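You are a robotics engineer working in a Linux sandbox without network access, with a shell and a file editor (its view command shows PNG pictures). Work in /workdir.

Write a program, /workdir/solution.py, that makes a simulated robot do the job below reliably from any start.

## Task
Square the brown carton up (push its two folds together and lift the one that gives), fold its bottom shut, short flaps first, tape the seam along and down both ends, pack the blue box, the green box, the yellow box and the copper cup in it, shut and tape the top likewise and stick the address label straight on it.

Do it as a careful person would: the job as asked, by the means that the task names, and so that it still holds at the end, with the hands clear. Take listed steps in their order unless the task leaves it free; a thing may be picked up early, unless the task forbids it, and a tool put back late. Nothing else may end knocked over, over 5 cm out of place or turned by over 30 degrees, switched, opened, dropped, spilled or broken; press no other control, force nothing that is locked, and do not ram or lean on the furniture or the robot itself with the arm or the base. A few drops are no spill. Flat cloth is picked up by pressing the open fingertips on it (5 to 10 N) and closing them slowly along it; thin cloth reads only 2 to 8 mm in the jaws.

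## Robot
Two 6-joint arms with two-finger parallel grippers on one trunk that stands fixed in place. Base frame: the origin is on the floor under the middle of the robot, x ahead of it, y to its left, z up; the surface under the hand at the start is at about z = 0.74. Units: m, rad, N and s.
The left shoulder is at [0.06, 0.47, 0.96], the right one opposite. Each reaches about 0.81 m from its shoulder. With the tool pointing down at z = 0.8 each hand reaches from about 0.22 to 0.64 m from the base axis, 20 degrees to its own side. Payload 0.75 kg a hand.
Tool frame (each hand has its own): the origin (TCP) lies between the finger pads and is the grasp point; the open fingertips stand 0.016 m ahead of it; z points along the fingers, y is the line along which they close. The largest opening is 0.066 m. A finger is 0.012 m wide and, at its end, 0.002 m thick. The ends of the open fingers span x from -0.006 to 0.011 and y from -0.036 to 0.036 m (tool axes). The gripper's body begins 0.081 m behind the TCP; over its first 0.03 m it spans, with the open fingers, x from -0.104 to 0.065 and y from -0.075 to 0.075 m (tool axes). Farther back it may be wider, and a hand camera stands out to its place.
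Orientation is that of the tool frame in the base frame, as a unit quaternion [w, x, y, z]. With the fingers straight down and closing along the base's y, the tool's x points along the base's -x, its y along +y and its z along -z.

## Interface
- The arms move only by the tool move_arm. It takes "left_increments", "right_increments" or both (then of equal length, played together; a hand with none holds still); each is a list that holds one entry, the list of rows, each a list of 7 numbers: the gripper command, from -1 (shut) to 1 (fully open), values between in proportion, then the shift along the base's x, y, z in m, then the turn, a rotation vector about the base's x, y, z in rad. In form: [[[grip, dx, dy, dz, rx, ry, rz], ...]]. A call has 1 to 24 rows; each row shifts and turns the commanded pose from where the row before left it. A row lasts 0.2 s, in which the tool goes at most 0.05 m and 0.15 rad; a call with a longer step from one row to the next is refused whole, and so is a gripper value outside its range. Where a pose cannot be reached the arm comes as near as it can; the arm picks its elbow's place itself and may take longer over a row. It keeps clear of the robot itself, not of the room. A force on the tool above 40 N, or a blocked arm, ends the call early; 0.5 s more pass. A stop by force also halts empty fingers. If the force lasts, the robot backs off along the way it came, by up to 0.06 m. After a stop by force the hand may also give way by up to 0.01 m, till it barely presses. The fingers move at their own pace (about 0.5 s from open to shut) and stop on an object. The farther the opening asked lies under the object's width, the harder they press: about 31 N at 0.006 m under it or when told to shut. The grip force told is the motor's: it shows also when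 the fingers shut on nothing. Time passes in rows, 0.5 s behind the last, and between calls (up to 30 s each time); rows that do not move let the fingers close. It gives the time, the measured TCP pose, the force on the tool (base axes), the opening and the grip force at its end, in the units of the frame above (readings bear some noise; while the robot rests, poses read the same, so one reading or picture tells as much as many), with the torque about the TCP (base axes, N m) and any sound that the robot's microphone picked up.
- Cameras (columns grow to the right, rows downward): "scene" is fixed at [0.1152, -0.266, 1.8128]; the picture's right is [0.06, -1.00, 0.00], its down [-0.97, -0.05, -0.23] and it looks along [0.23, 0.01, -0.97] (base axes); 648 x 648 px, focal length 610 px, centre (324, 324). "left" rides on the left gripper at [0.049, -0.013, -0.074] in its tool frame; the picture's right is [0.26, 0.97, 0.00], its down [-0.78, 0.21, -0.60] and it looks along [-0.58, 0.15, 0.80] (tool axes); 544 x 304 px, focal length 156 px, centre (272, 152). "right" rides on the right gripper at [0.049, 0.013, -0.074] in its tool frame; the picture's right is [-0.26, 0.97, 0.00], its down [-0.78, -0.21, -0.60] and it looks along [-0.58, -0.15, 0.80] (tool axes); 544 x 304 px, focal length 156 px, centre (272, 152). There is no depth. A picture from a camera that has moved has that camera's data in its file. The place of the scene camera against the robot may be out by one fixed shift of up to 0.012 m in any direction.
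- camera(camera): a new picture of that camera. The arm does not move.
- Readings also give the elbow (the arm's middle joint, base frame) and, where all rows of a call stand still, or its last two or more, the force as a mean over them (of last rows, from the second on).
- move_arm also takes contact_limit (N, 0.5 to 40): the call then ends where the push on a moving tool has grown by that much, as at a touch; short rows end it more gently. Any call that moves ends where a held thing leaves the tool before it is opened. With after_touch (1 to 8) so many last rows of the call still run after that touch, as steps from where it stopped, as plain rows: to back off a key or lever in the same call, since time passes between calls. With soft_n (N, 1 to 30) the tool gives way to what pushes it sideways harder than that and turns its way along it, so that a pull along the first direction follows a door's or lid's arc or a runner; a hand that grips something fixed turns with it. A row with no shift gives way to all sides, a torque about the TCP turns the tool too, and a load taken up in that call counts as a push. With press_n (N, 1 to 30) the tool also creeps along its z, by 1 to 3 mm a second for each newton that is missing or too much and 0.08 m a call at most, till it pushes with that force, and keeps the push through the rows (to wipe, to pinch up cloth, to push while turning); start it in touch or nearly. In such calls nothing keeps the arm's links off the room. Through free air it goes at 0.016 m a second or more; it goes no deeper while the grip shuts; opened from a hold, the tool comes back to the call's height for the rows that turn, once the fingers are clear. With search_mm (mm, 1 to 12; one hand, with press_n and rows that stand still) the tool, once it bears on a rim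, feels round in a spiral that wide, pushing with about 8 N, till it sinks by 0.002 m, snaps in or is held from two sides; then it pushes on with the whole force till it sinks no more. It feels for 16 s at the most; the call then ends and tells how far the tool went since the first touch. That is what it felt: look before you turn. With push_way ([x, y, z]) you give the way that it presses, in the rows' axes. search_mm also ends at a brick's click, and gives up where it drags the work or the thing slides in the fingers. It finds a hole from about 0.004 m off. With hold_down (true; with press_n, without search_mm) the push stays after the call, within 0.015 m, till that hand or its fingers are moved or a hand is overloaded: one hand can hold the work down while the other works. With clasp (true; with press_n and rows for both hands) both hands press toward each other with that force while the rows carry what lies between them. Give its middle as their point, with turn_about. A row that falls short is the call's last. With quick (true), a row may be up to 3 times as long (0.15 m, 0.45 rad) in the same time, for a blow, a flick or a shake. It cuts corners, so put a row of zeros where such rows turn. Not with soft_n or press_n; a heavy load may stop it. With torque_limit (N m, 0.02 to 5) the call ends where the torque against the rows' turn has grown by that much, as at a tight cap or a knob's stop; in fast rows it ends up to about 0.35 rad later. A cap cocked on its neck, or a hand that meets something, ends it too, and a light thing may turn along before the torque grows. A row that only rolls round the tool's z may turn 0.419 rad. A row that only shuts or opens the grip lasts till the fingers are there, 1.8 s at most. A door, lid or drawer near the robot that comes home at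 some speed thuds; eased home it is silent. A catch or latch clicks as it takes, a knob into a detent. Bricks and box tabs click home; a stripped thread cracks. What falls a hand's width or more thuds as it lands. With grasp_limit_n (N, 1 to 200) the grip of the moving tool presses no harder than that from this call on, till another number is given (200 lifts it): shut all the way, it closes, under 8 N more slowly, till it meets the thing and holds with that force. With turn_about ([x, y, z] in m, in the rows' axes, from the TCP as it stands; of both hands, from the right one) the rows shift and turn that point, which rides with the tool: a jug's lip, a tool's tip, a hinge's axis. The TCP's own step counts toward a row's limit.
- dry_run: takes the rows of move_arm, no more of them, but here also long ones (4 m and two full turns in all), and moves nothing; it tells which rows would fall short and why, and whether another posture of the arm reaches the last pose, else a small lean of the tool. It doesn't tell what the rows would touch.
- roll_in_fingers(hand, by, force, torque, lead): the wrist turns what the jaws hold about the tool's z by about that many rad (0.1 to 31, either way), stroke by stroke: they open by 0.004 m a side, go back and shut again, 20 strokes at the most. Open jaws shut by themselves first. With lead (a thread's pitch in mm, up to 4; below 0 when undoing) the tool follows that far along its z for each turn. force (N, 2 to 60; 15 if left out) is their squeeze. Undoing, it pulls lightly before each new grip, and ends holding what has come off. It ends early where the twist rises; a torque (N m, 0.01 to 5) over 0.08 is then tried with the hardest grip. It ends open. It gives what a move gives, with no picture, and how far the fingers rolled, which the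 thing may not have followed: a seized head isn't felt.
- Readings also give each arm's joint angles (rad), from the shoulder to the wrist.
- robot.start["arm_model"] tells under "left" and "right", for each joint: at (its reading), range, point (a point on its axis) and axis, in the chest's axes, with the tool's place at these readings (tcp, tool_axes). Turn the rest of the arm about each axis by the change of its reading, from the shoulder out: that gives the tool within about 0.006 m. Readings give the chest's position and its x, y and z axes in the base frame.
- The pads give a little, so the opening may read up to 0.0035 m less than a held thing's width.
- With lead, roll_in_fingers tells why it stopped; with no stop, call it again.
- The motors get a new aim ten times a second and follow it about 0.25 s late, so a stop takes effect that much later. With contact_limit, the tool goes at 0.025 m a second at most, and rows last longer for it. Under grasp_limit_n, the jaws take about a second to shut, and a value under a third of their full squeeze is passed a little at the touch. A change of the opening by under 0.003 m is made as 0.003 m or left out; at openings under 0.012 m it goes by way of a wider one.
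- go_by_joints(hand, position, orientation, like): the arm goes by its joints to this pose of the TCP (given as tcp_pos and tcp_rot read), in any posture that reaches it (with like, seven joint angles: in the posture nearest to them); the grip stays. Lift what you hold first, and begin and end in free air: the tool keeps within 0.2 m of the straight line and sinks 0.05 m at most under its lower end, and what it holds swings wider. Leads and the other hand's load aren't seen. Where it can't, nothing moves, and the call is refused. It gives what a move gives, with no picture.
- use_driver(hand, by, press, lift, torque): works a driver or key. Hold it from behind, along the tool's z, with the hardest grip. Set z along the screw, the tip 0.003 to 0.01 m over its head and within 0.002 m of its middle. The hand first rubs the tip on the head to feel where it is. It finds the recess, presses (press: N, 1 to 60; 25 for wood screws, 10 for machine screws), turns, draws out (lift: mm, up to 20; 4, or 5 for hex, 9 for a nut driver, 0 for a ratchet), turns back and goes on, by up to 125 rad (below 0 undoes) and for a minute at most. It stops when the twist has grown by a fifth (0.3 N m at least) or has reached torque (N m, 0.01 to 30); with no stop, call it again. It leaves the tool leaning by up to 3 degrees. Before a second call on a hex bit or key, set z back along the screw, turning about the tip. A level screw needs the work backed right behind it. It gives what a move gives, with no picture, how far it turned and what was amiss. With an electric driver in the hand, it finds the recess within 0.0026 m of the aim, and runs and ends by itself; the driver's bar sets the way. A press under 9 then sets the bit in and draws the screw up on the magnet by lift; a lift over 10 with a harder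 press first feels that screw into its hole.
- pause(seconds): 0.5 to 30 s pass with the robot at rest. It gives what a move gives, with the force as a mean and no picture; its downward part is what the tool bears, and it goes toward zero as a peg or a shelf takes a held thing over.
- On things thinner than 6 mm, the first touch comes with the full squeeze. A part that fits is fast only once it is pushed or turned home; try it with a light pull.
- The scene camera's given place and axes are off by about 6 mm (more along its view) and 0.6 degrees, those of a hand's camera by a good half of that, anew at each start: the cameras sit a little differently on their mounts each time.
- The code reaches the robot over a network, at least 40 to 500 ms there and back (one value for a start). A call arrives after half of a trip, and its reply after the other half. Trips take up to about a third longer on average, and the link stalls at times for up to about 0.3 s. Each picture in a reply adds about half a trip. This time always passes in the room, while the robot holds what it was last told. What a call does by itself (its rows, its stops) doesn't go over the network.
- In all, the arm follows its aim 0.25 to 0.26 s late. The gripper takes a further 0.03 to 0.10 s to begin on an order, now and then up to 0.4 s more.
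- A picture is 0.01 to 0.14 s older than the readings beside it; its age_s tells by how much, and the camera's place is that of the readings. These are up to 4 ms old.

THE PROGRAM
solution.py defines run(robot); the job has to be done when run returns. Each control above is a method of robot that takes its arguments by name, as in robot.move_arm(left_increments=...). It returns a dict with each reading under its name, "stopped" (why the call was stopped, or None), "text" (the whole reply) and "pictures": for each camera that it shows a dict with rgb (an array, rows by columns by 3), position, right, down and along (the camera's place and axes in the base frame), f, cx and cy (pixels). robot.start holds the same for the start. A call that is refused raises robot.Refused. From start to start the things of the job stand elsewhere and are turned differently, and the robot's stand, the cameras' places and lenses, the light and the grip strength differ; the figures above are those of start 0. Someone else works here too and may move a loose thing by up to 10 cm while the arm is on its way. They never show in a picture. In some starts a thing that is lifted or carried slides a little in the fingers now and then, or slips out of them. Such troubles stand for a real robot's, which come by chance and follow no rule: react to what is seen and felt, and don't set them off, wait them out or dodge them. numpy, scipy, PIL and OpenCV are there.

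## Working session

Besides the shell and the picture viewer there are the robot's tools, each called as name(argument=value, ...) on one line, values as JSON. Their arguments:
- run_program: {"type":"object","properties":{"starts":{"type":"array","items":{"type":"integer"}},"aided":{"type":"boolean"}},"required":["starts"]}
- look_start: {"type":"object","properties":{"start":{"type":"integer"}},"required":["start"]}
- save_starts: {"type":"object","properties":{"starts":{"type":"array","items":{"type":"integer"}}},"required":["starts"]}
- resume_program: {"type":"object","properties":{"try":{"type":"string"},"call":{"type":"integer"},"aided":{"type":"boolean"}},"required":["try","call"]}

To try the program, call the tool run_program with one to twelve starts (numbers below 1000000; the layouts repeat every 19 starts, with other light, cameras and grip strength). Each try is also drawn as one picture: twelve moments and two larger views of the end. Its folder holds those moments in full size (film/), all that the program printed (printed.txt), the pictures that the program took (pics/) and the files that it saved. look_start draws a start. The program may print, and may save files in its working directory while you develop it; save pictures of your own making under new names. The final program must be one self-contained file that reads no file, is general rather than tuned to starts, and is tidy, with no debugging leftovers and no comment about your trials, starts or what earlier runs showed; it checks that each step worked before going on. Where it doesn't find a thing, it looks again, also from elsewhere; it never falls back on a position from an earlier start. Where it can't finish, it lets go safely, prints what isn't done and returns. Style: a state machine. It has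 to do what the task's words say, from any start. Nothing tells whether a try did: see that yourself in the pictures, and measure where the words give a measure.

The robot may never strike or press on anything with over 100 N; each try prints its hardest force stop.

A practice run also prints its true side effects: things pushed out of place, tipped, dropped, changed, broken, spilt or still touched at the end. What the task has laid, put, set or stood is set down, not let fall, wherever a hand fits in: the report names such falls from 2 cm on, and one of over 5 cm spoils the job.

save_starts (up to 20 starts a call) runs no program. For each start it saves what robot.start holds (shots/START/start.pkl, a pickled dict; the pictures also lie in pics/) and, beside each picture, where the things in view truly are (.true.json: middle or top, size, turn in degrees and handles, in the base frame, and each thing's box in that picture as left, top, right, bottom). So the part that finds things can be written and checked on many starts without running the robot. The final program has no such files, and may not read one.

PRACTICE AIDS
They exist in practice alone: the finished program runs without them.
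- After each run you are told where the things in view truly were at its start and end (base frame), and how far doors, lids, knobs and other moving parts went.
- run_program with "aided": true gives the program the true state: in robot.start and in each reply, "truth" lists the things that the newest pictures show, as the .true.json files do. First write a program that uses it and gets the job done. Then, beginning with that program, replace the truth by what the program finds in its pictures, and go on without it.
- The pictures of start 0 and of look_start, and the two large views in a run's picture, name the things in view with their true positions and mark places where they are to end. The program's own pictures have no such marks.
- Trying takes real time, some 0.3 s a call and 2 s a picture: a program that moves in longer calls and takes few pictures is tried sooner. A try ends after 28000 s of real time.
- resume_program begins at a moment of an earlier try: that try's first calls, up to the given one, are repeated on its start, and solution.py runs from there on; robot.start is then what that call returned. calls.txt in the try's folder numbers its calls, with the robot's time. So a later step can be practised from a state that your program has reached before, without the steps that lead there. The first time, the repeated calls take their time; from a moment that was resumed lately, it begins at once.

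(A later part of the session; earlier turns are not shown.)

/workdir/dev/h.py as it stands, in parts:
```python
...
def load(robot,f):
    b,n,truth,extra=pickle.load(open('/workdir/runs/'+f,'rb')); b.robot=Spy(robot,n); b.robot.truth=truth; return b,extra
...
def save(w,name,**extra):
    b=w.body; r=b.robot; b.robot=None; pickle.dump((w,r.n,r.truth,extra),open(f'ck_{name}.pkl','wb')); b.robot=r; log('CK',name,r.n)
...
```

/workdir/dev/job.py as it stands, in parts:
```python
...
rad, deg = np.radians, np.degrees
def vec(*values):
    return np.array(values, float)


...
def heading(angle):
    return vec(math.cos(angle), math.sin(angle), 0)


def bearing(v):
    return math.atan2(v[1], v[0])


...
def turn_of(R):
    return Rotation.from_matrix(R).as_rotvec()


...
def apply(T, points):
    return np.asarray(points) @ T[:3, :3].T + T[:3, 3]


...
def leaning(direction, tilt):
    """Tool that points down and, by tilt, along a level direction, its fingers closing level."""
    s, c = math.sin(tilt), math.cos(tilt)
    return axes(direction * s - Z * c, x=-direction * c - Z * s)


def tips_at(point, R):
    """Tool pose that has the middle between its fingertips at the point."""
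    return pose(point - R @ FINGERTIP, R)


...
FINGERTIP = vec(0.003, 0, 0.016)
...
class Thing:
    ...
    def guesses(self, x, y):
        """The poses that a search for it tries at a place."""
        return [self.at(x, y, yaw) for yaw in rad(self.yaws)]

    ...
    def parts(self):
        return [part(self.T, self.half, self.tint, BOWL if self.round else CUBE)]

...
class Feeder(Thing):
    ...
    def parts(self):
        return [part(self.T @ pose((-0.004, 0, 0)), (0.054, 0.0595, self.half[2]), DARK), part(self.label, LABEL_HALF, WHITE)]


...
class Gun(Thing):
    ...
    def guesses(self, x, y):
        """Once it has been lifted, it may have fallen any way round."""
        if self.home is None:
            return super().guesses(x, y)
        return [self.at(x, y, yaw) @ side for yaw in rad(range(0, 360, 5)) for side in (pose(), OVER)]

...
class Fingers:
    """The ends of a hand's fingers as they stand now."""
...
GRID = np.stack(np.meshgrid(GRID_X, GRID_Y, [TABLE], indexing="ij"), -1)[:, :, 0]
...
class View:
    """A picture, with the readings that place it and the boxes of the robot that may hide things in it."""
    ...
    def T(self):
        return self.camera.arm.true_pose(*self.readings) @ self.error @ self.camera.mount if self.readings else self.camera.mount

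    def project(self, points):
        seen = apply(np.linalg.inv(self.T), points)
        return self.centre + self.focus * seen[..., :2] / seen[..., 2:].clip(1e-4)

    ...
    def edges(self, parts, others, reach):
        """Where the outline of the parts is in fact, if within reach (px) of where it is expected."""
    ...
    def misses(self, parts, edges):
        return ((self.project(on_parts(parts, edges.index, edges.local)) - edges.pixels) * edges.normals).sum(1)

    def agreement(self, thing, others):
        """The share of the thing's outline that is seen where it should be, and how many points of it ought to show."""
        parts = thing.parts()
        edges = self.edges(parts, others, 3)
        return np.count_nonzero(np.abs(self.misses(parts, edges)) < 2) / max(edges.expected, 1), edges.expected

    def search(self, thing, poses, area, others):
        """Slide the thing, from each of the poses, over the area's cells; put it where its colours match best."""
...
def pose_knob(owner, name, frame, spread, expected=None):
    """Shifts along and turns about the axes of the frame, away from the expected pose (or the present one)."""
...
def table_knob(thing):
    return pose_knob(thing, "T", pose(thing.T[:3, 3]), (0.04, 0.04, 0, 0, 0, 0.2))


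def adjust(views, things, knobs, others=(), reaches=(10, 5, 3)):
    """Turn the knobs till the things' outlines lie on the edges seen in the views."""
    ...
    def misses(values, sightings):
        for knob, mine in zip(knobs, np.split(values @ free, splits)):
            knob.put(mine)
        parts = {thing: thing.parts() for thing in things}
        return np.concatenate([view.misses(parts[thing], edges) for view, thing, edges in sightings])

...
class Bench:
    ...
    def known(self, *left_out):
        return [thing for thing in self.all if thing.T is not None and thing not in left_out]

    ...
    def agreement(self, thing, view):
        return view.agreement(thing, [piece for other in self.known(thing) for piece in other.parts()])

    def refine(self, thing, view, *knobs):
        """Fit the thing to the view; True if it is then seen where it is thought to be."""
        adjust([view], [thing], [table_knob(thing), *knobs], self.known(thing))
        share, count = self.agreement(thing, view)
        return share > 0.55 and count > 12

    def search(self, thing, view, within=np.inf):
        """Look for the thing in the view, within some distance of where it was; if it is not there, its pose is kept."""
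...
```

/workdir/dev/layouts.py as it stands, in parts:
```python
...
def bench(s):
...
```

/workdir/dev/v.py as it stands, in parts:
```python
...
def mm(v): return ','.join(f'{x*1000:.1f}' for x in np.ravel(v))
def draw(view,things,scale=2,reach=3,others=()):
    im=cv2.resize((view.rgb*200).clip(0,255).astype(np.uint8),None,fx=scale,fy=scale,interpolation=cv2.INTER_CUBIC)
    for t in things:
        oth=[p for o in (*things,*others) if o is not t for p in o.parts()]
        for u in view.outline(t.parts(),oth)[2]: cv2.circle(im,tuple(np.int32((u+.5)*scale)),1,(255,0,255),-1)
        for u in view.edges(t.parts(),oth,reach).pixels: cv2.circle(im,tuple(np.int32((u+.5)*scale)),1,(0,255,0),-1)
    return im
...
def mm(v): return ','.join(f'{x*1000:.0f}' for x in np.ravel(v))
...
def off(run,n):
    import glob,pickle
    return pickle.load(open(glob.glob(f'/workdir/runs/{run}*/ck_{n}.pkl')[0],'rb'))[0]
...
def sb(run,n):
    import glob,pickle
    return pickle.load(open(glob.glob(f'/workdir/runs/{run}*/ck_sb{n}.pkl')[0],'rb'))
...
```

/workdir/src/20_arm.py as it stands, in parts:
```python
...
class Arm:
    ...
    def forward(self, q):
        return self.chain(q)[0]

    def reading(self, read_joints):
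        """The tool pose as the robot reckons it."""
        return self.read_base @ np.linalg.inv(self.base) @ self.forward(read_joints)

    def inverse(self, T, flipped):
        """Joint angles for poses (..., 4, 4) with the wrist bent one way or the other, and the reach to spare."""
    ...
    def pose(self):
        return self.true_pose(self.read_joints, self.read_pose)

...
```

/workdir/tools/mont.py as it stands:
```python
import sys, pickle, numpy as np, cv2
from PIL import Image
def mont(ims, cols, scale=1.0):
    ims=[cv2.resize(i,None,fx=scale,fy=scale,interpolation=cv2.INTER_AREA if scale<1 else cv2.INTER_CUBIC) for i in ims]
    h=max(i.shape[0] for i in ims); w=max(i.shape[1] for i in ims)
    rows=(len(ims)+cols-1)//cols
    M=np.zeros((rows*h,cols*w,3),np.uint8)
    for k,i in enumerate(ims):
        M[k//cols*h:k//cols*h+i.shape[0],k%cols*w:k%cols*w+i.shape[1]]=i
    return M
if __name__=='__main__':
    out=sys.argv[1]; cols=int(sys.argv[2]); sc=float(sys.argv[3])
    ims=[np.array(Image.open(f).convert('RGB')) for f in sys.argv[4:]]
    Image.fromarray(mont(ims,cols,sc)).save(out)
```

```bash
cd /workdir && cat > /tmp/d5.py <<'EOF'
from v import *
import glob
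def L(run,name): return pickle.load(open(glob.glob(f'/workdir/runs/{run}*/ck_{name}.pkl')[0],'rb'))
ims=[]
for s,side,n in((202,'right',103),(209,'left',105),(201,'right',89)):
    j,_,truth,views=L(f'179_start{s}','views'); w=j.bench; a=getattr(j.body,side)
    j0=off(f'178_start{s}',n); a0=getattr(j0.body,side)
    print(s,'mount 178',mm((j0.bench.cameras[a0].mount-j0.bench.cameras[a0].given)[:3,3]))
    for p in((.35,-.2,.75),(.5,-.05,.75),(.35,-.35,.75)) if side=='right' else ((.35,0,.75),(.44,.28,.75)):
        q=a.inverse(tips_at(vec(*p),leaning(heading(bearing(vec(*p)-a.shoulder)),.3)),False)[0]-a.offsets
        print('   178-179',mm((a0.forward(q+a0.offsets)-a.forward(q+a.offsets))[:3,3]),' 179-read',mm((a.forward(q+a.offsets)-a.reading(q))[:3,3]))
    for k,v in enumerate([v for v in views if v.camera.arm is a][:4]):
        a.read_joints,a.read_pose=v.readings; a.width=0.066
        F=Fingers(a); print('   fingers',np.round(v.agreement(F,[]),2))
        if k in(0,2): Image.fromarray(draw(v,[F],4)[350:900,600:1650]).save(f'/tmp/f_{s}_{k}.png')
EOF
rm -f /tmp/f_*; tools/py /tmp/d5.py; tools/py tools/mont.py /tmp/m.png 2 0.8 /tmp/f_*.png
```

```text
202 mount 178 -8,-3,-4
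   178-179 -0,-4,-6  179-read 1,3,-2
   178-179 2,-3,-3  179-read 1,4,-1
   178-179 -2,-3,-6  179-read 2,2,-3
   fingers [ 0.49 79.  ]
   fingers [ 0.44 79.  ]
   fingers [ 0.35 79.  ]
   fingers [ 0.42 79.  ]
209 mount 178 5,-0,-6
   178-179 -0,-0,0  179-read -6,-1,-6
   178-179 -0,-0,-0  179-read -6,-6,-2
   fingers [ 0.6 65. ]
   fingers [ 0.65 65.  ]
   fingers [ 0.65 65.  ]
   fingers [ 0.6 65. ]
201 mount 178 -3,-6,-3
   178-179 0,0,0  179-read 10,-5,4
   178-179 0,0,0  179-read 6,-2,4
   178-179 0,0,0  179-read 11,-10,4
   fingers [ 0.59 74.  ]
   fingers [ 0.47 74.  ]
   fingers [ 0.61 74.  ]
   fingers [ 0.55 74.  ]
```

View /tmp/m.png

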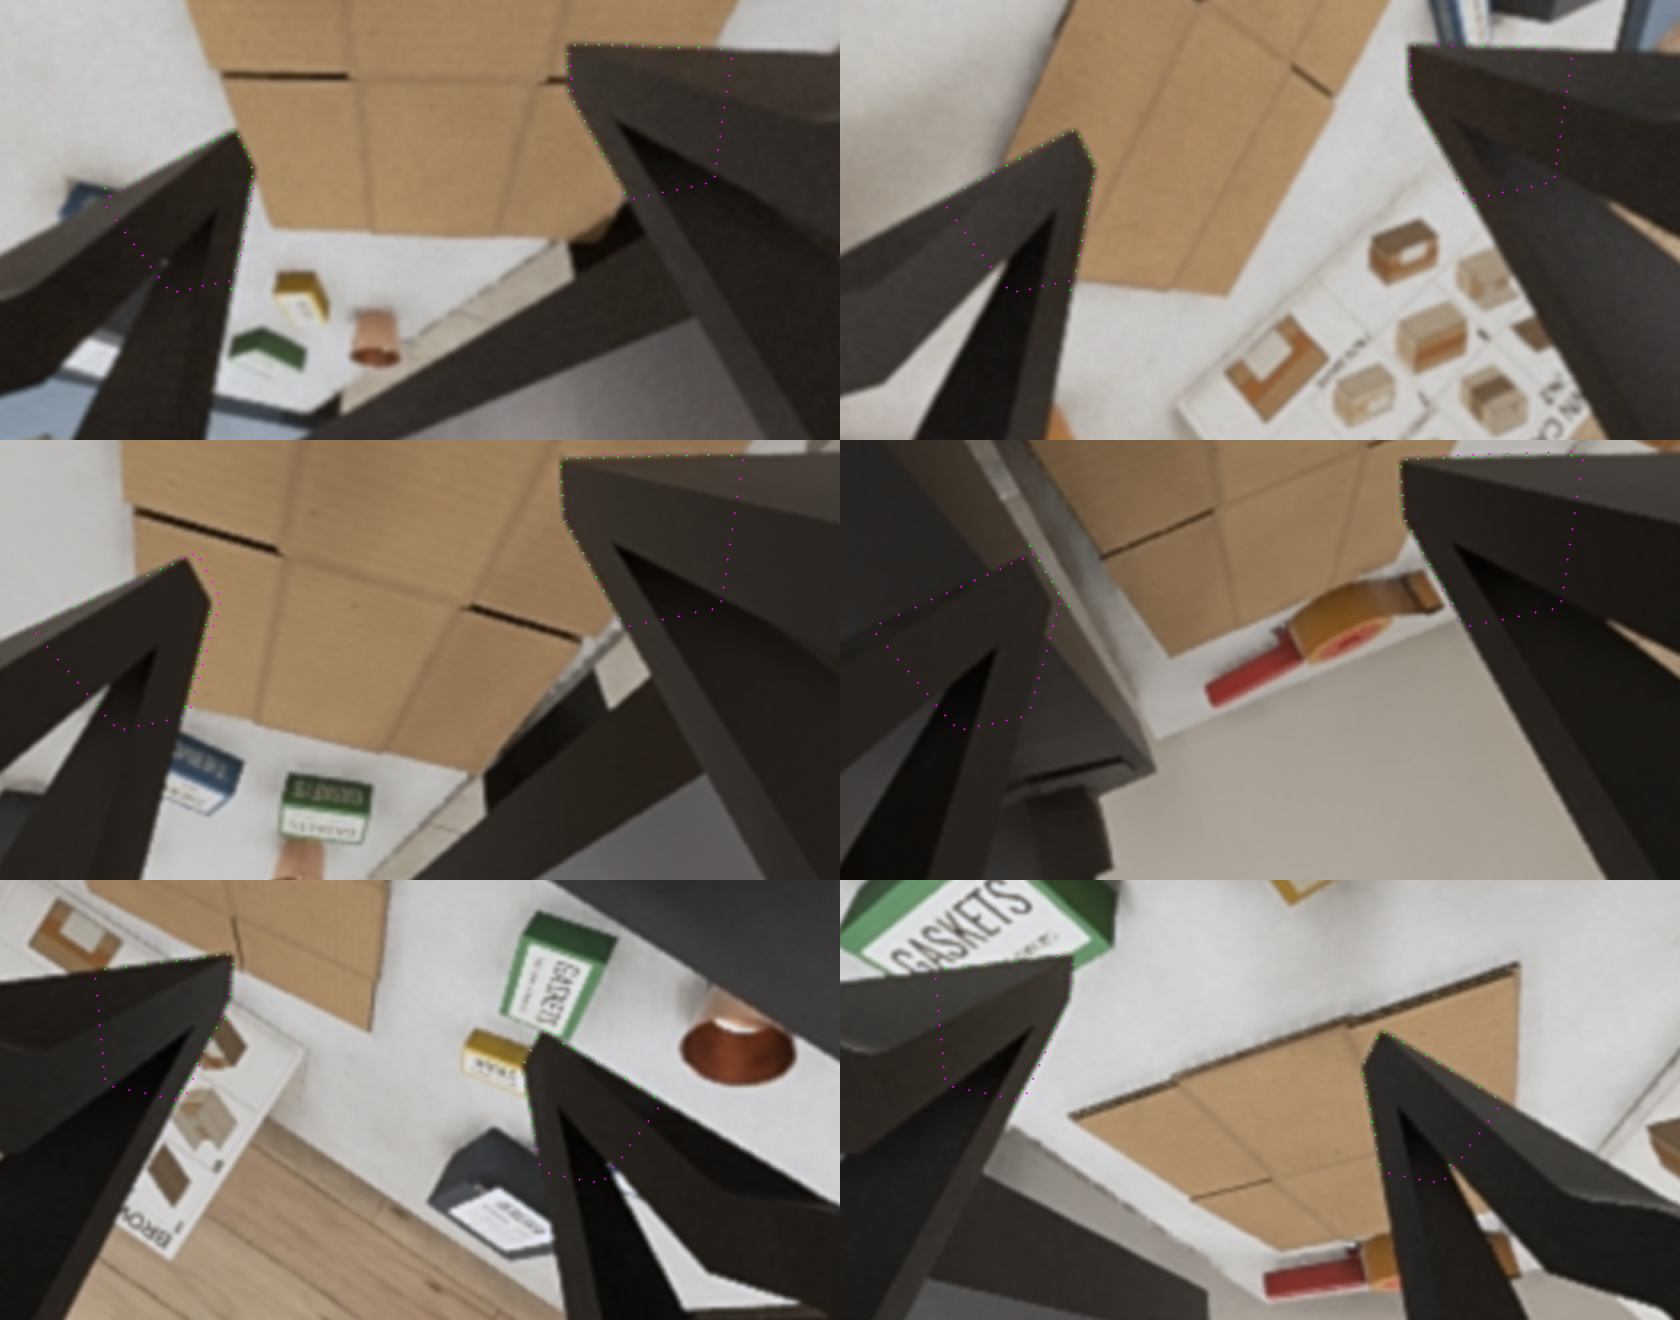

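```bash
cd /workdir && grep -n "\.error" src/*.py | cut -c1-200; cat > /tmp/d6.py <<'EOF'
from v import *
import glob,re,json,os
from multiprocessing import Pool
def one(d):
    run=os.path.basename(d); out=[]
    try:
        n=int([l.split()[0] for l in open(f'{d}/log.txt') if re.match(r'\d+ square',l)][0]); j=off(run,n)
    except Exception as e: return []
    w=j.bench
    for a in j.body.arms:
        fs=sorted(glob.glob(f'{d}/pics/*_{a.side}.png'),key=lambda f:int(os.path.basename(f).split('_')[0]))[1:11]
        if len(fs)<10: continue
        cam=w.cameras[a]; old=cam.mount.copy(); meta=json.load(open(fs[0][:-3]+'json')); a.width=0.066
        rgbs=np.array([np.array(Image.open(f).convert('RGB')) for f in fs])
        pic=dict(meta,rgb=np.quantile(rgbs,0.8,axis=0))
        v=View(cam,pic,[]); F=Fingers(a); s_old=v.agreement(F,[])[0]
        def rms():
            e=v.edges(F.parts(),[],3); m=v.misses(F.parts(),e); return np.sqrt(np.mean(np.minimum(m**2,4)))
        r_old=rms()
        cam.mount=cam.given
        adjust([v],[F],[pose_knob(cam,'mount',pose(),[0.006]*3+[0]*3)],reaches=(30,20,12,8,5,3,3))
        new=cam.mount; s=v.agreement(F,[])[0]
        tip=lambda M: apply(np.linalg.inv(M),FINGERTIP)
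        out.append(f"{run} {a.side[0]} new {mm((new-cam.given)[:3,3])} new-old {mm(new[:3,:3]@(tip(old)-tip(new)))} share {s_old:.2f}>{s:.2f} rms {r_old:.2f}>{rms():.2f}")
        if run.endswith('202'): Image.fromarray(draw(v,[F],4)[350:900,600:1650]).save(f'/tmp/f_{run}_{a.side}.png')
    return out
ds=sorted(glob.glob('/workdir/runs/178_*')+glob.glob('/workdir/runs/171_*'))
with Pool(6) as p:
    for o in p.map(one,ds):
        for l in o: print(l)
EOF
rm -f /tmp/f_*; nproc; tools/py /tmp/d6.py; cat > /tmp/d7.py <<'EOF'
from v import *
j,_,_,last=sb('178_start209',1034); w=j.bench; v=last[-1][0]; cup=w.items[0]; cup.T=last[0][1]['copper cup']
a=j.body.left
Image.fromarray(draw(v,w.known(w.leaflet),2)).save('/tmp/f_a.png')
print(mm(v.T[:3,3]))
adjust([v],[cup,w.feeder,w.carton],[pose_knob(v,'error',pose(),[0.01]*3+[0.03]*3)],reaches=(30,20,12,8,5,3,3))
print(mm(v.T[:3,3]),mm(a.pose[:3,:3]@v.error[:3,3]),deg(a.pose[:3,:3]@turn_of(v.error[:3,:3])),[np.round(w.agreement(t,v),2) for t in(cup,w.feeder,w.carton)])
Image.fromarray(draw(v,w.known(w.leaflet),2)).save('/tmp/f_b.png')
EOF
tools/py /tmp/d7.py;  tools/py tools/mont.py /tmp/m.png 2 0.8 /tmp/f_*.png
```

```text
src/45_seeing.py:45:        self.readings, self.error = camera.arm and (camera.arm.read_joints, camera.arm.read_pose), pose()
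src/45_seeing.py:59:        return self.camera.arm.true_pose(*self.readings) @ self.error @ self.camera.mount if self.readings else self.camera.mount
2
171_start133 l new 0,-1,-3 new-old -0,0,0 share 0.65>0.66 rms 0.61>0.41
171_start133 r new 1,-4,4 new-old -1,-0,0 share 0.66>0.64 rms 0.74>0.64
171_start137 l new -4,-6,4 new-old -0,0,0 share 0.62>0.66 rms 0.69>0.57
171_start137 r new -2,-4,3 new-old -0,-0,-0 share 0.65>0.66 rms 0.43>0.47
171_start139 l new 5,-0,-3 new-old -0,-0,0 share 0.65>0.65 rms 0.63>0.60
171_start139 r new -5,-2,8 new-old -0,-0,-0 share 0.64>0.64 rms 0.51>0.57
171_start140 l new 4,-4,-3 new-old -0,0,0 share 0.64>0.65 rms 0.67>0.58
171_start140 r new 3,-2,3 new-old -0,0,-0 share 0.65>0.65 rms 0.47>0.51
171_start142 l new -1,1,-3 new-old -0,0,0 share 0.64>0.62 rms 0.72>0.53
171_start142 r new -1,-2,-4 new-old -0,-0,0 share 0.65>0.63 rms 0.48>0.52
171_start144 l new -0,3,-9 new-old 1,-1,-4 share 0.52>0.63 rms 1.17>0.52
171_start144 r new -4,-2,3 new-old -0,0,-0 share 0.65>0.65 rms 0.62>0.60
171_start145 l new 4,-0,-6 new-old -0,0,1 share 0.63>0.63 rms 0.84>0.71
171_start145 r new -1,6,-3 new-old -0,-0,1 share 0.65>0.65 rms 0.55>0.58
171_start146 l new -3,-4,9 new-old -0,0,-0 share 0.65>0.65 rms 0.73>0.57
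171_start146 r new 4,1,-1 new-old -0,-0,-0 share 0.68>0.69 rms 0.49>0.47
171_start148 l new -4,1,1 new-old -0,0,0 share 0.64>0.63 rms 0.68>0.64
171_start148 r new -3,-1,-5 new-old -0,-0,0 share 0.64>0.64 rms 0.63>0.62
171_start149 l new 5,-3,4 new-old -0,0,0 share 0.64>0.64 rms 0.62>0.79
171_start149 r new 2,-1,-4 new-old -0,0,0 share 0.66>0.66 rms 0.71>0.55
171_start150 l new -2,-1,-1 new-old -0,0,0 share 0.64>0.63 rms 0.55>0.53
171_start150 r new -2,-4,-2 new-old 0,-0,0 share 0.62>0.64 rms 0.62>0.61
171_start151 l new 6,-1,-10 new-old -0,0,0 share 0.66>0.63 rms 0.69>0.56
171_start151 r new 2,1,0 new-old -0,-0,0 share 0.66>0.66 rms 0.50>0.49
178_start200 l new 2,-1,-5 new-old -0,0,0 share 0.67>0.64 rms 0.64>0.59
178_start200 r new -4,-1,-1 new-old -0,-0,-0 share 0.64>0.64 rms 0.52>0.46
178_start201 l new 0,5,-2 new-old -0,0,0 share 0.63>0.63 rms 0.64>0.68
178_start201 r new -3,-5,-2 new-old -0,0,-0 share 0.64>0.65 rms 0.66>0.58
178_start202 l new -3,0,-1 new-old -0,0,0 share 0.65>0.64 rms 0.80>0.54
178_start202 r new -12,0,7 new-old -3,2,11 share 0.37>0.63 rms 1.19>0.53
178_start203 l new 1,1,-0 new-old -0,0,0 share 0.66>0.66 rms 0.55>0.53
178_start203 r new -3,0,3 new-old -0,0,-0 share 0.66>0.64 rms 0.63>0.55
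178_start204 l new 0,3,0 new-old -0,0,1 share 0.66>0.64 rms 0.69>0.56
178_start204 r new 1,-1,-1 new-old -0,0,0 share 0.64>0.64 rms 0.58>0.57
178_start205 l new 1,-4,-3 new-old -0,0,0 share 0.65>0.64 rms 0.64>0.73
178_start205 r new -2,-6,-4 new-old -0,0,-0 share 0.64>0.64 rms 0.42>0.26
178_start206 l new -1,-2,-1 new-old 0,0,-0 share 0.64>0.64 rms 0.53>0.55
178_start206 r new -1,-3,7 new-old -0,0,-0 share 0.67>0.65 rms 0.59>0.47
178_start207 l new 5,-3,-9 new-old -0,0,0 share 0.63>0.65 rms 0.73>0.55
178_start207 r new 7,2,-7 new-old -0,-0,1 share 0.63>0.63 rms 0.63>0.54
178_start208 l new 3,-4,-9 new-old -0,0,1 share 0.66>0.66 rms 0.68>0.56
178_start208 r new 1,0,5 new-old -0,-0,0 share 0.66>0.65 rms 0.59>0.44
178_start209 l new 5,-1,-5 new-old -0,0,1 share 0.63>0.64 rms 0.58>0.49
178_start209 r new -4,1,-3 new-old -0,-0,0 share 0.64>0.64 rms 0.57>0.44
178_start210 l new -2,2,-5 new-old -0,0,0 share 0.65>0.64 rms 0.64>0.53
178_start210 r new -0,-1,1 new-old 0,0,-0 share 0.64>0.64 rms 0.46>0.41
178_start211 l new 1,-0,1 new-old -0,0,-0 share 0.64>0.64 rms 0.49>0.56
178_start211 r new 1,-2,1 new-old -0,-0,-0 share 0.66>0.66 rms 0.52>0.51
467,302,936
468,301,937 1,-0,2 [0.49 0.4  0.49] [array([ 1., 48.]), array([ 0.58, 38.  ]), array([ 0.81, 26.  ])]
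```

View /tmp/m.png

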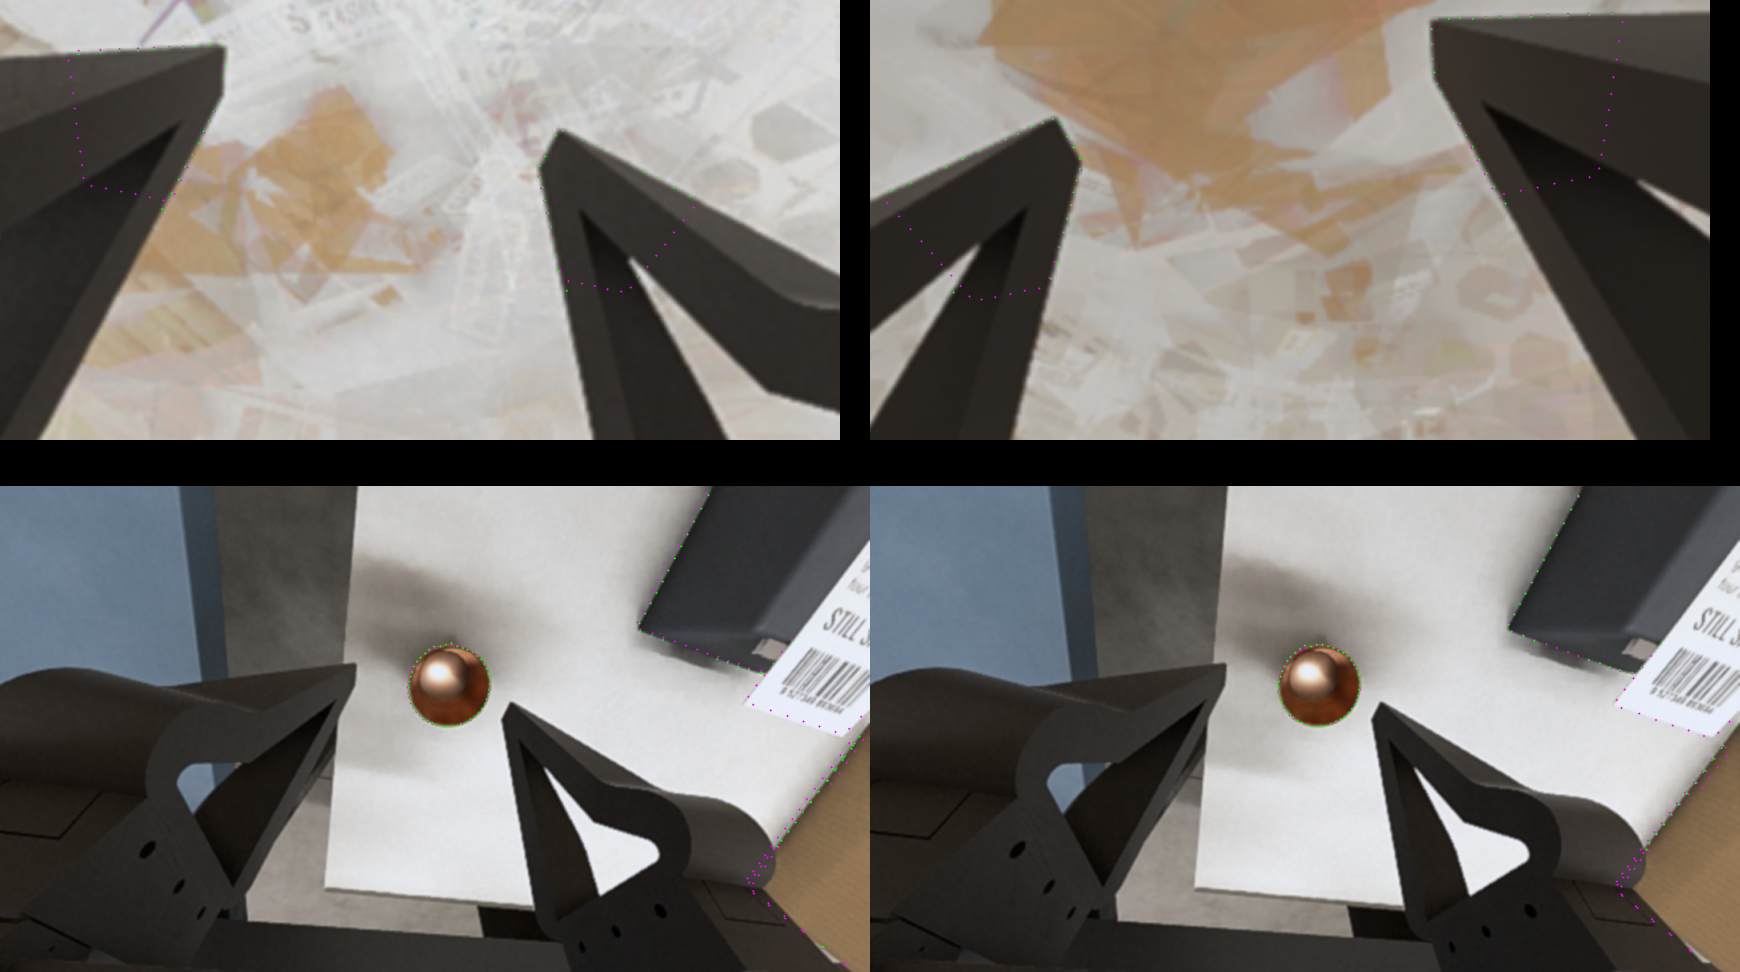

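```bash
cd /workdir && cat > /tmp/d8.py <<'EOF'
from v import *
j,_,_,last=sb('178_start209',1034); w=j.bench; v=last[0][0]; cup=w.items[0]; cup.T=last[0][1]['copper cup']
def crop(v,T,name,things):
    c=v.project(T[:3,3]); im=draw(v,things,5); x,y=np.int32(c*5); Image.fromarray(im[max(y-250,0):y+250,max(x-250,0):x+250]).save(name)
crop(v,cup.T,'/tmp/f_a.png',[cup]); print(w.agreement(cup,v))
cup.T=last[1][1]['copper cup']; crop(v,cup.T,'/tmp/f_b.png',[cup]); print(w.agreement(cup,v))
j,_,_,last=sb('178_start210',1002); w=j.bench; cup=w.items[0]
for k,(v,Ts,c) in enumerate(last): print(v.camera.name,mm(Ts['copper cup'][:3,3]))
print(mm(cup.T[:3,3]))
j,_,_,last=sb('178_start210',1024); w=j.bench; cup=w.items[0]; v=last[0][0]; cup.T=last[1][1]['copper cup']; crop(v,cup.T,'/tmp/f_c.png',[cup])
EOF
rm -f /tmp/f_*; tools/py /tmp/d8.py;  tools/py tools/mont.py /tmp/m.png 3 1 /tmp/f_*.png; sed -n 90,125p runs/178_start210/log.txt | cut -c1-200; cat src/70_packing.py
```

```text
(np.float64(0.5666666666666667), np.int64(30))
(np.float64(0.7272727272727273), np.int64(22))
scene 340,-34,761
right 339,-34,761
337,-35,761
    957 seen C(404,-217) y-4 r180 a89 s90,90,0,0 l90,90,1,-2
  > 957 take left copper cup
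979 pack
    984 seen C(405,-217) y-4 r180 a89 s90,90,0,0 l90,90,1,-2
  > 984 take right copper cup
  ! 1002 move_arm stopped in row 4 (right hand): the held thing left the tool; the commanded pose is now the []
  SETBACK 1002 a move was stopped ['pack', 'g', 'take', 'go']
1007 pack
    1014 seen C(405,-217) y-4 r180 a89 s90,90,0,0 l90,90,1,-2
  > 1014 take right copper cup
  SETBACK 1024 the copper cup is not where it was ['pack', 'g', 'take', 'look_closely']
1029 pack
    1034 seen C(405,-217) y-4 r180 a89 s90,90,0,0 l90,90,1,-2
  > 1034 take right copper cup
  SETBACK 1048 the copper cup is not between the fingers ['pack', 'g', 'take', 'check_hold']
1053 pack
    1060 seen C(405,-217) y-4 r180 a89 s90,90,0,0 l90,90,1,-2
  > 1060 take right copper cup
  SETBACK 1070 the copper cup is not where it was ['pack', 'g', 'take', 'look_closely']
1075 pack
    1080 seen C(404,-217) y-4 r180 a89 s90,90,0,0 l90,90,1,-2
  > 1080 take right copper cup
  SETBACK 1096 the copper cup is not between the fingers ['pack', 'g', 'take', 'check_hold']
1101 pack
    1108 seen C(405,-217) y-4 r180 a89 s90,90,0,0 l90,90,1,-2
  > 1108 take right copper cup
  SETBACK 1118 the copper cup is not where it was ['pack', 'g', 'take', 'look_closely']
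1123 pack
    1128 seen C(405,-217) y-4 r180 a89 s90,90,0,0 l90,90,1,-2
  > 1128 take right copper cup
  SETBACK 1145 the copper cup is not between the fingers ['pack', 'g', 'take', 'check_hold']
1150 pack
    1157 seen C(405,-217) y-4 r180 a89 s90,90,0,0 l90,90,1,-2
  > 1157 take right copper cup
1200 pack
    1204 seen C(404,-218) y-4 r180 a89 s90,90,0,0 l90,90,-0,-1
# ---------------------------------------------------------------- packing

FLOOR = TABLE + 0.0068
# The hand fits into the carton only leaning, and with its fingertips no lower than this over the floor.
PACKING_TILT, PACKING_HEIGHT, PACKING_ACROSS = rad(23), 0.037, 0.038
# Beside the carton there has to be room in which the right arm can take an item.
PACKING_LEFTMOST = -0.165
# The long wall that the hand leans towards, and the places along the carton at which an item goes down and stays.
# On its way between them the green box sweeps the blue one to the end, where the hand cannot reach.
SLOTS = {"blue box": (1, 0.029, 0.029), "green box": (1, -0.029, 0.031), "yellow box": (1, -0.027, -0.027), "copper cup": (-1, -0.023, -0.023)}


def packing_grips(item):
    """Tool poses in the item's frame. A box is held by one end, so that the other can reach down to the floor."""
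    point, pitch = vec(0, 0, item.half[2] - 0.009), 0.0
    if not item.round:
        point = vec(item.half[0] * 0.62, 0, item.half[2] - 0.012)
        along, up = point[[0, 2]] + item.half[[0, 2]]
        pitch = math.asin(PACKING_HEIGHT / math.hypot(along, up)) - math.atan2(up, along)
    return np.array([planar(0, 0, azimuth, 0) @ tips_at(point, leaning(X, PACKING_TILT - pitch)) for azimuth in azimuths(item)])


def packing_frame(carton):
    """Frame on the carton's floor with x along the seam and y away from the right arm."""
    return planar(*carton.seam_frame[:2, 3], wrap(bearing(carton.T[:3, 0]) + rad(30), math.pi) - rad(30), FLOOR)


def plan_packing(arm, item, carton, solids):
    """How the item, held in a packing grip, is lowered into the carton, makes room there and comes to its place."""
    frame, (side, enter, rest) = packing_frame(carton), SLOTS[item.name]

    def tool(along, height):
        point = vec(along, side * (PACKING_ACROSS - 0.25 * max(height - 0.06, 0)), PACKING_HEIGHT + height)
        return frame @ tips_at(point, leaning(Y * side, PACKING_TILT))

    path = [tool(enter / 3, 0.165), tool(enter / 3, 0.045), tool(enter, 0.038), tool(enter, 0.009),
            tool(rest, 0.007), tool(rest, 0), tool(rest / 2, 0.045), tool(0, 0.165)]
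    return arm.choose([path], 0, solids, ways=(False,))


def packing_grip(arm, item, T, solids):
    """The grip in which the arm can take the item at the pose T to pack it, or None."""
    grips = packing_grips(item)
    choice = arm.choose(descents(T @ grips), 0, solids, open_for(item), ways=(False,))
    return grips[choice.index] if choice and choice.score > 0.5 else None


def is_packed(bench, view, item):
    """Whether the item is seen in the carton, or was put there and is not seen elsewhere."""
    frame = packing_frame(bench.carton)
    if not bench.locate(item, view):
        floor = view.project(apply(frame, np.stack(np.mgrid[-0.1:0.1:CELL, -0.065:0.065:CELL, 0.02:0.021], -1)[:, :, 0]))
        hue = sample(view.hsv[..., 0], floor)
        if (sample(view.mask(item.tint), floor) * (np.abs(hue - np.median(hue)) > 7)).sum() > 15:
            return True
    return (np.abs(apply(np.linalg.inv(frame), item.T[:3, 3])[:2]) < (HALF_LENGTH, HALF_WIDTH)).all()


def pack(bench, item):
    """Take one step towards having the item in the carton."""
    body, arm, carton, solids = bench.body, bench.body.right, bench.carton, bench.solids(item)
    grip = packing_grip(arm, item, item.T, solids)
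    if grip is None:
        handy = (T for T in free_places(bench, item, vec(0.34, -0.03, 0))
                 if all(packing_grip(arm, item, moved(T, Y * shift), solids) is not None for shift in (0.012, -0.005)))
        if not transfer(bench, item, handy):
            make_room(bench, item, [(planar(0.34, -0.03, 0), vec(0.08, 0.06, 0.05))])
        return
    choice = plan_packing(arm, item, carton, bench.lasting())
    take(bench, arm, item, grip, False)
    body.travel(arm, choice.joints[0], solids, gently=True)
    body.go({arm: choice.poses[0]}, fix=2, within=0.002)
    for T in choice.poses[1:5]:
        body.go({arm: T}, pace=0.008, fix=2, within=0.0015)
    set_down(body, arm, item, choice.poses[5])
    item.T = choice.poses[5] @ np.linalg.inv(grip)
    for T in choice.poses[6:]:
        body.go({arm: T}, pace=0.012, fix=1, within=0.002)
```

View /tmp/m.png

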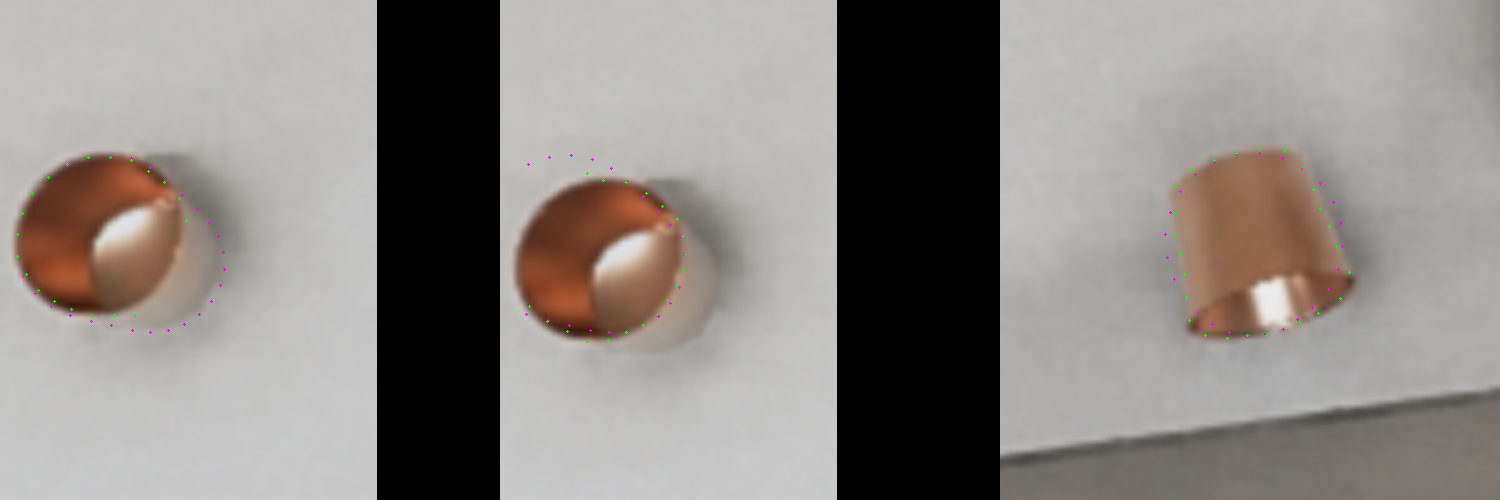

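```bash
cd /workdir && cat > /tmp/d9.py <<'EOF'
from v import *
import glob,re
ns=sorted(int(re.findall(r'sb(\d+)',f)[0]) for f in glob.glob('/workdir/runs/178_start200/ck_sb*'))
for n in ns[1:12]:
    j,_,_,last=sb('178_start200',n); w=j.bench; g=w.gun
    v,Ts,c=last[-1]
    if v.camera.arm is None: continue
    T0=g.T=Ts['tape gun']; d=lambda:f"({mm(g.T[:2,3])};{deg(bearing(g.T[:3,0])):.0f}{'o' if g.overturned else ''}) {np.round(w.agreement(g,v),2)}"
    s=f'{n} '+d()
    adjust([v],[g],[table_knob(g)],w.known(g),reaches=(40,25,15,10,5,3)); s+=' wide '+d()
    g.T=T0; area=w.area&(np.linalg.norm((GRID-g.T[:3,3])[...,:2],axis=-1)<.13)
    for _ in range(2): m=v.search(g,g.guesses(*g.T[:2,3]),area,[])
    s+=' search %.2f '%m+d(); w.refine(g,v); s+=' ref '+d()
    print(s)
EOF
tools/py /tmp/d9.py; grep -n "look_closely\|\.missed\|check_hold\|half\[1\]" src/*.py | cut -c1-170
```

```text
502 (426,-553;21) [ 0.02 66.  ] wide (411,-537;21) [ 0.55 88.  ] search 0.69 (412,-538;20) [ 0.46 91.  ] ref (411,-536;21) [ 0.55 88.  ]
539 (426,-553;21) [ 0. 66.] wide (412,-535;18) [ 0.47 86.  ] search 0.61 (412,-530;20) [ 0.4 81. ] ref (412,-535;17) [ 0.47 86.  ]
581 (429,-555;22) [ 0.02 57.  ] wide (412,-536;17) [ 0.4 88. ] search 0.59 (416,-542;15) [ 0.45 62.  ] ref (412,-536;17) [ 0.42 85.  ]
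618 (437,-559;22) [ 0.02 58.  ] wide (419,-535;13) [ 0.49 77.  ] search 0.52 (420,-538;15) [ 0.49 59.  ] ref (419,-535;13) [ 0.49 77.  ]
658 (437,-559;22) [ 0.02 57.  ] wide (419,-535;13) [ 0.52 75.  ] search 0.51 (424,-538;15) [ 0.36 55.  ] ref (419,-535;13) [ 0.52 75.  ]
693 (446,-563;22) [ 0.01 67.  ] wide (427,-536;9) [ 0.49 71.  ] search 0.39 (428,-542;10) [ 0.56 57.  ] ref (430,-546;5) [ 0.44 66.  ]
756 (445,-562;21) [ 0.02 64.  ] wide (430,-546;5) [ 0.45 66.  ] search 0.42 (428,-542;10) [ 0.48 61.  ] ref (427,-536;9) [ 0.49 73.  ]
791 (445,-562;21) [ 0.01 69.  ] wide (428,-539;5) [ 0.54 54.  ] search 0.29 (428,-542;5) [ 0.17 54.  ] ref (429,-540;5) [ 0.51 53.  ]
834 (447,-561;22) [ 0.01 68.  ] wide (439,-538;5) [ 0.44 45.  ] search 0.29 (428,-542;5) [ 0.2 54. ] ref (428,-540;5) [ 0.5 54. ]
869 (447,-561;22) [ 0. 68.] wide (429,-540;5) [ 0.51 53.  ] search 0.31 (460,-566;0o) [ 0. 47.] ref (460,-563;4o) [ 0.3 46. ]
931 (447,-561;22) [ 0.01 70.  ] wide (431,-525;13) [ 0.24 62.  ] search 0.30 (452,-566;0o) [ 0.05 41.  ] ref (452,-563;4o) [ 0.41 39.  ]
src/50_bench.py:87:    def look_closely(self, arm, thing, within=0.012):
src/50_bench.py:91:        thing.missed = not self.locate(thing, self.look(arm), 0.13) and not thing.missed
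src/50_bench.py:92:        if thing.missed or np.linalg.norm((thing.T - before)[:3, 3]) > within:
src/50_bench.py:113:            if (thing.missed or share < 0.5 and count > 25) and not self.locate(thing, view) and thing.missed:
src/55_items.py:18:        if 2 * item.half[1] / math.cos(skew) + 0.012 * abs(skew) > FULL_OPENING - 0.01:
src/55_items.py:34:    return min(2 * item.half[1] + 0.024, FULL_OPENING)
src/55_items.py:51:def check_hold(arm, item):
src/55_items.py:52:    if abs(arm.width - 2 * item.half[1]) > 0.008:
src/55_items.py:64:    bench.look_closely(arm, item)
src/55_items.py:69:    check_hold(arm, item)
src/55_items.py:73:    check_hold(arm, item)
src/55_items.py:78:    check_hold(arm, item)
src/55_items.py:82:    body.grip(arm, min(2 * item.half[1] + 0.012, FULL_OPENING))
src/55_items.py:89:        spots = bench.spots[solids.distance(bench.spots + Z * 0.01) > item.half[1] + least]
src/55_items.py:124:    if arm.held and abs(arm.width - 2 * arm.held[0].half[1]) > 0.008:
src/55_items.py:169:        if thing is bench.carton or abs(grip[1, 1]) * opening / 2 < thing.half[1] - 0.007:
src/65_taping.py:111:            bench.look_closely(arm, gun, 0.03)
src/90_job.py:209:            bench.gun.T, bench.gun.missed = bench.gun.home, True
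```

```bash
cd /workdir && cat > /tmp/d10.py <<'EOF'
from v import *
for n in (502,756):
    j,_,_,last=sb('178_start200',n); w=j.bench; g=w.gun
    v,Ts,c=last[-1]; g.T=Ts['tape gun']
    adjust([v],[g],[table_knob(g)],w.known(g),reaches=(40,25,15,10,5,3))
    Image.fromarray(draw(v,[g],3)[:600,200:1200]).save(f'/tmp/f_{n}a.png')
    T=g.T
    adjust([v],[g],[pose_knob(g,'T',g.T,[.02]*3+[.3]*3)],w.known(g),reaches=(15,10,8,5,3))
    print(mm(g.T[:3,3]),np.round(deg(turn_of(T[:3,:3].T@g.T[:3,:3]))),w.agreement(g,v))
    Image.fromarray(draw(v,[g],3)[:600,200:1200]).save(f'/tmp/f_{n}b.png')
EOF
rm -f /tmp/f_*; tools/py /tmp/d10.py;  tools/py tools/mont.py /tmp/m.png 2 0.8 /tmp/f_*.png
```

```text
413,-541,781 [ 9. -4. -2.] (np.float64(0.8390804597701149), np.int64(87))
427,-539,782 [29. -2.  4.] (np.float64(0.4594594594594595), np.int64(74))
```

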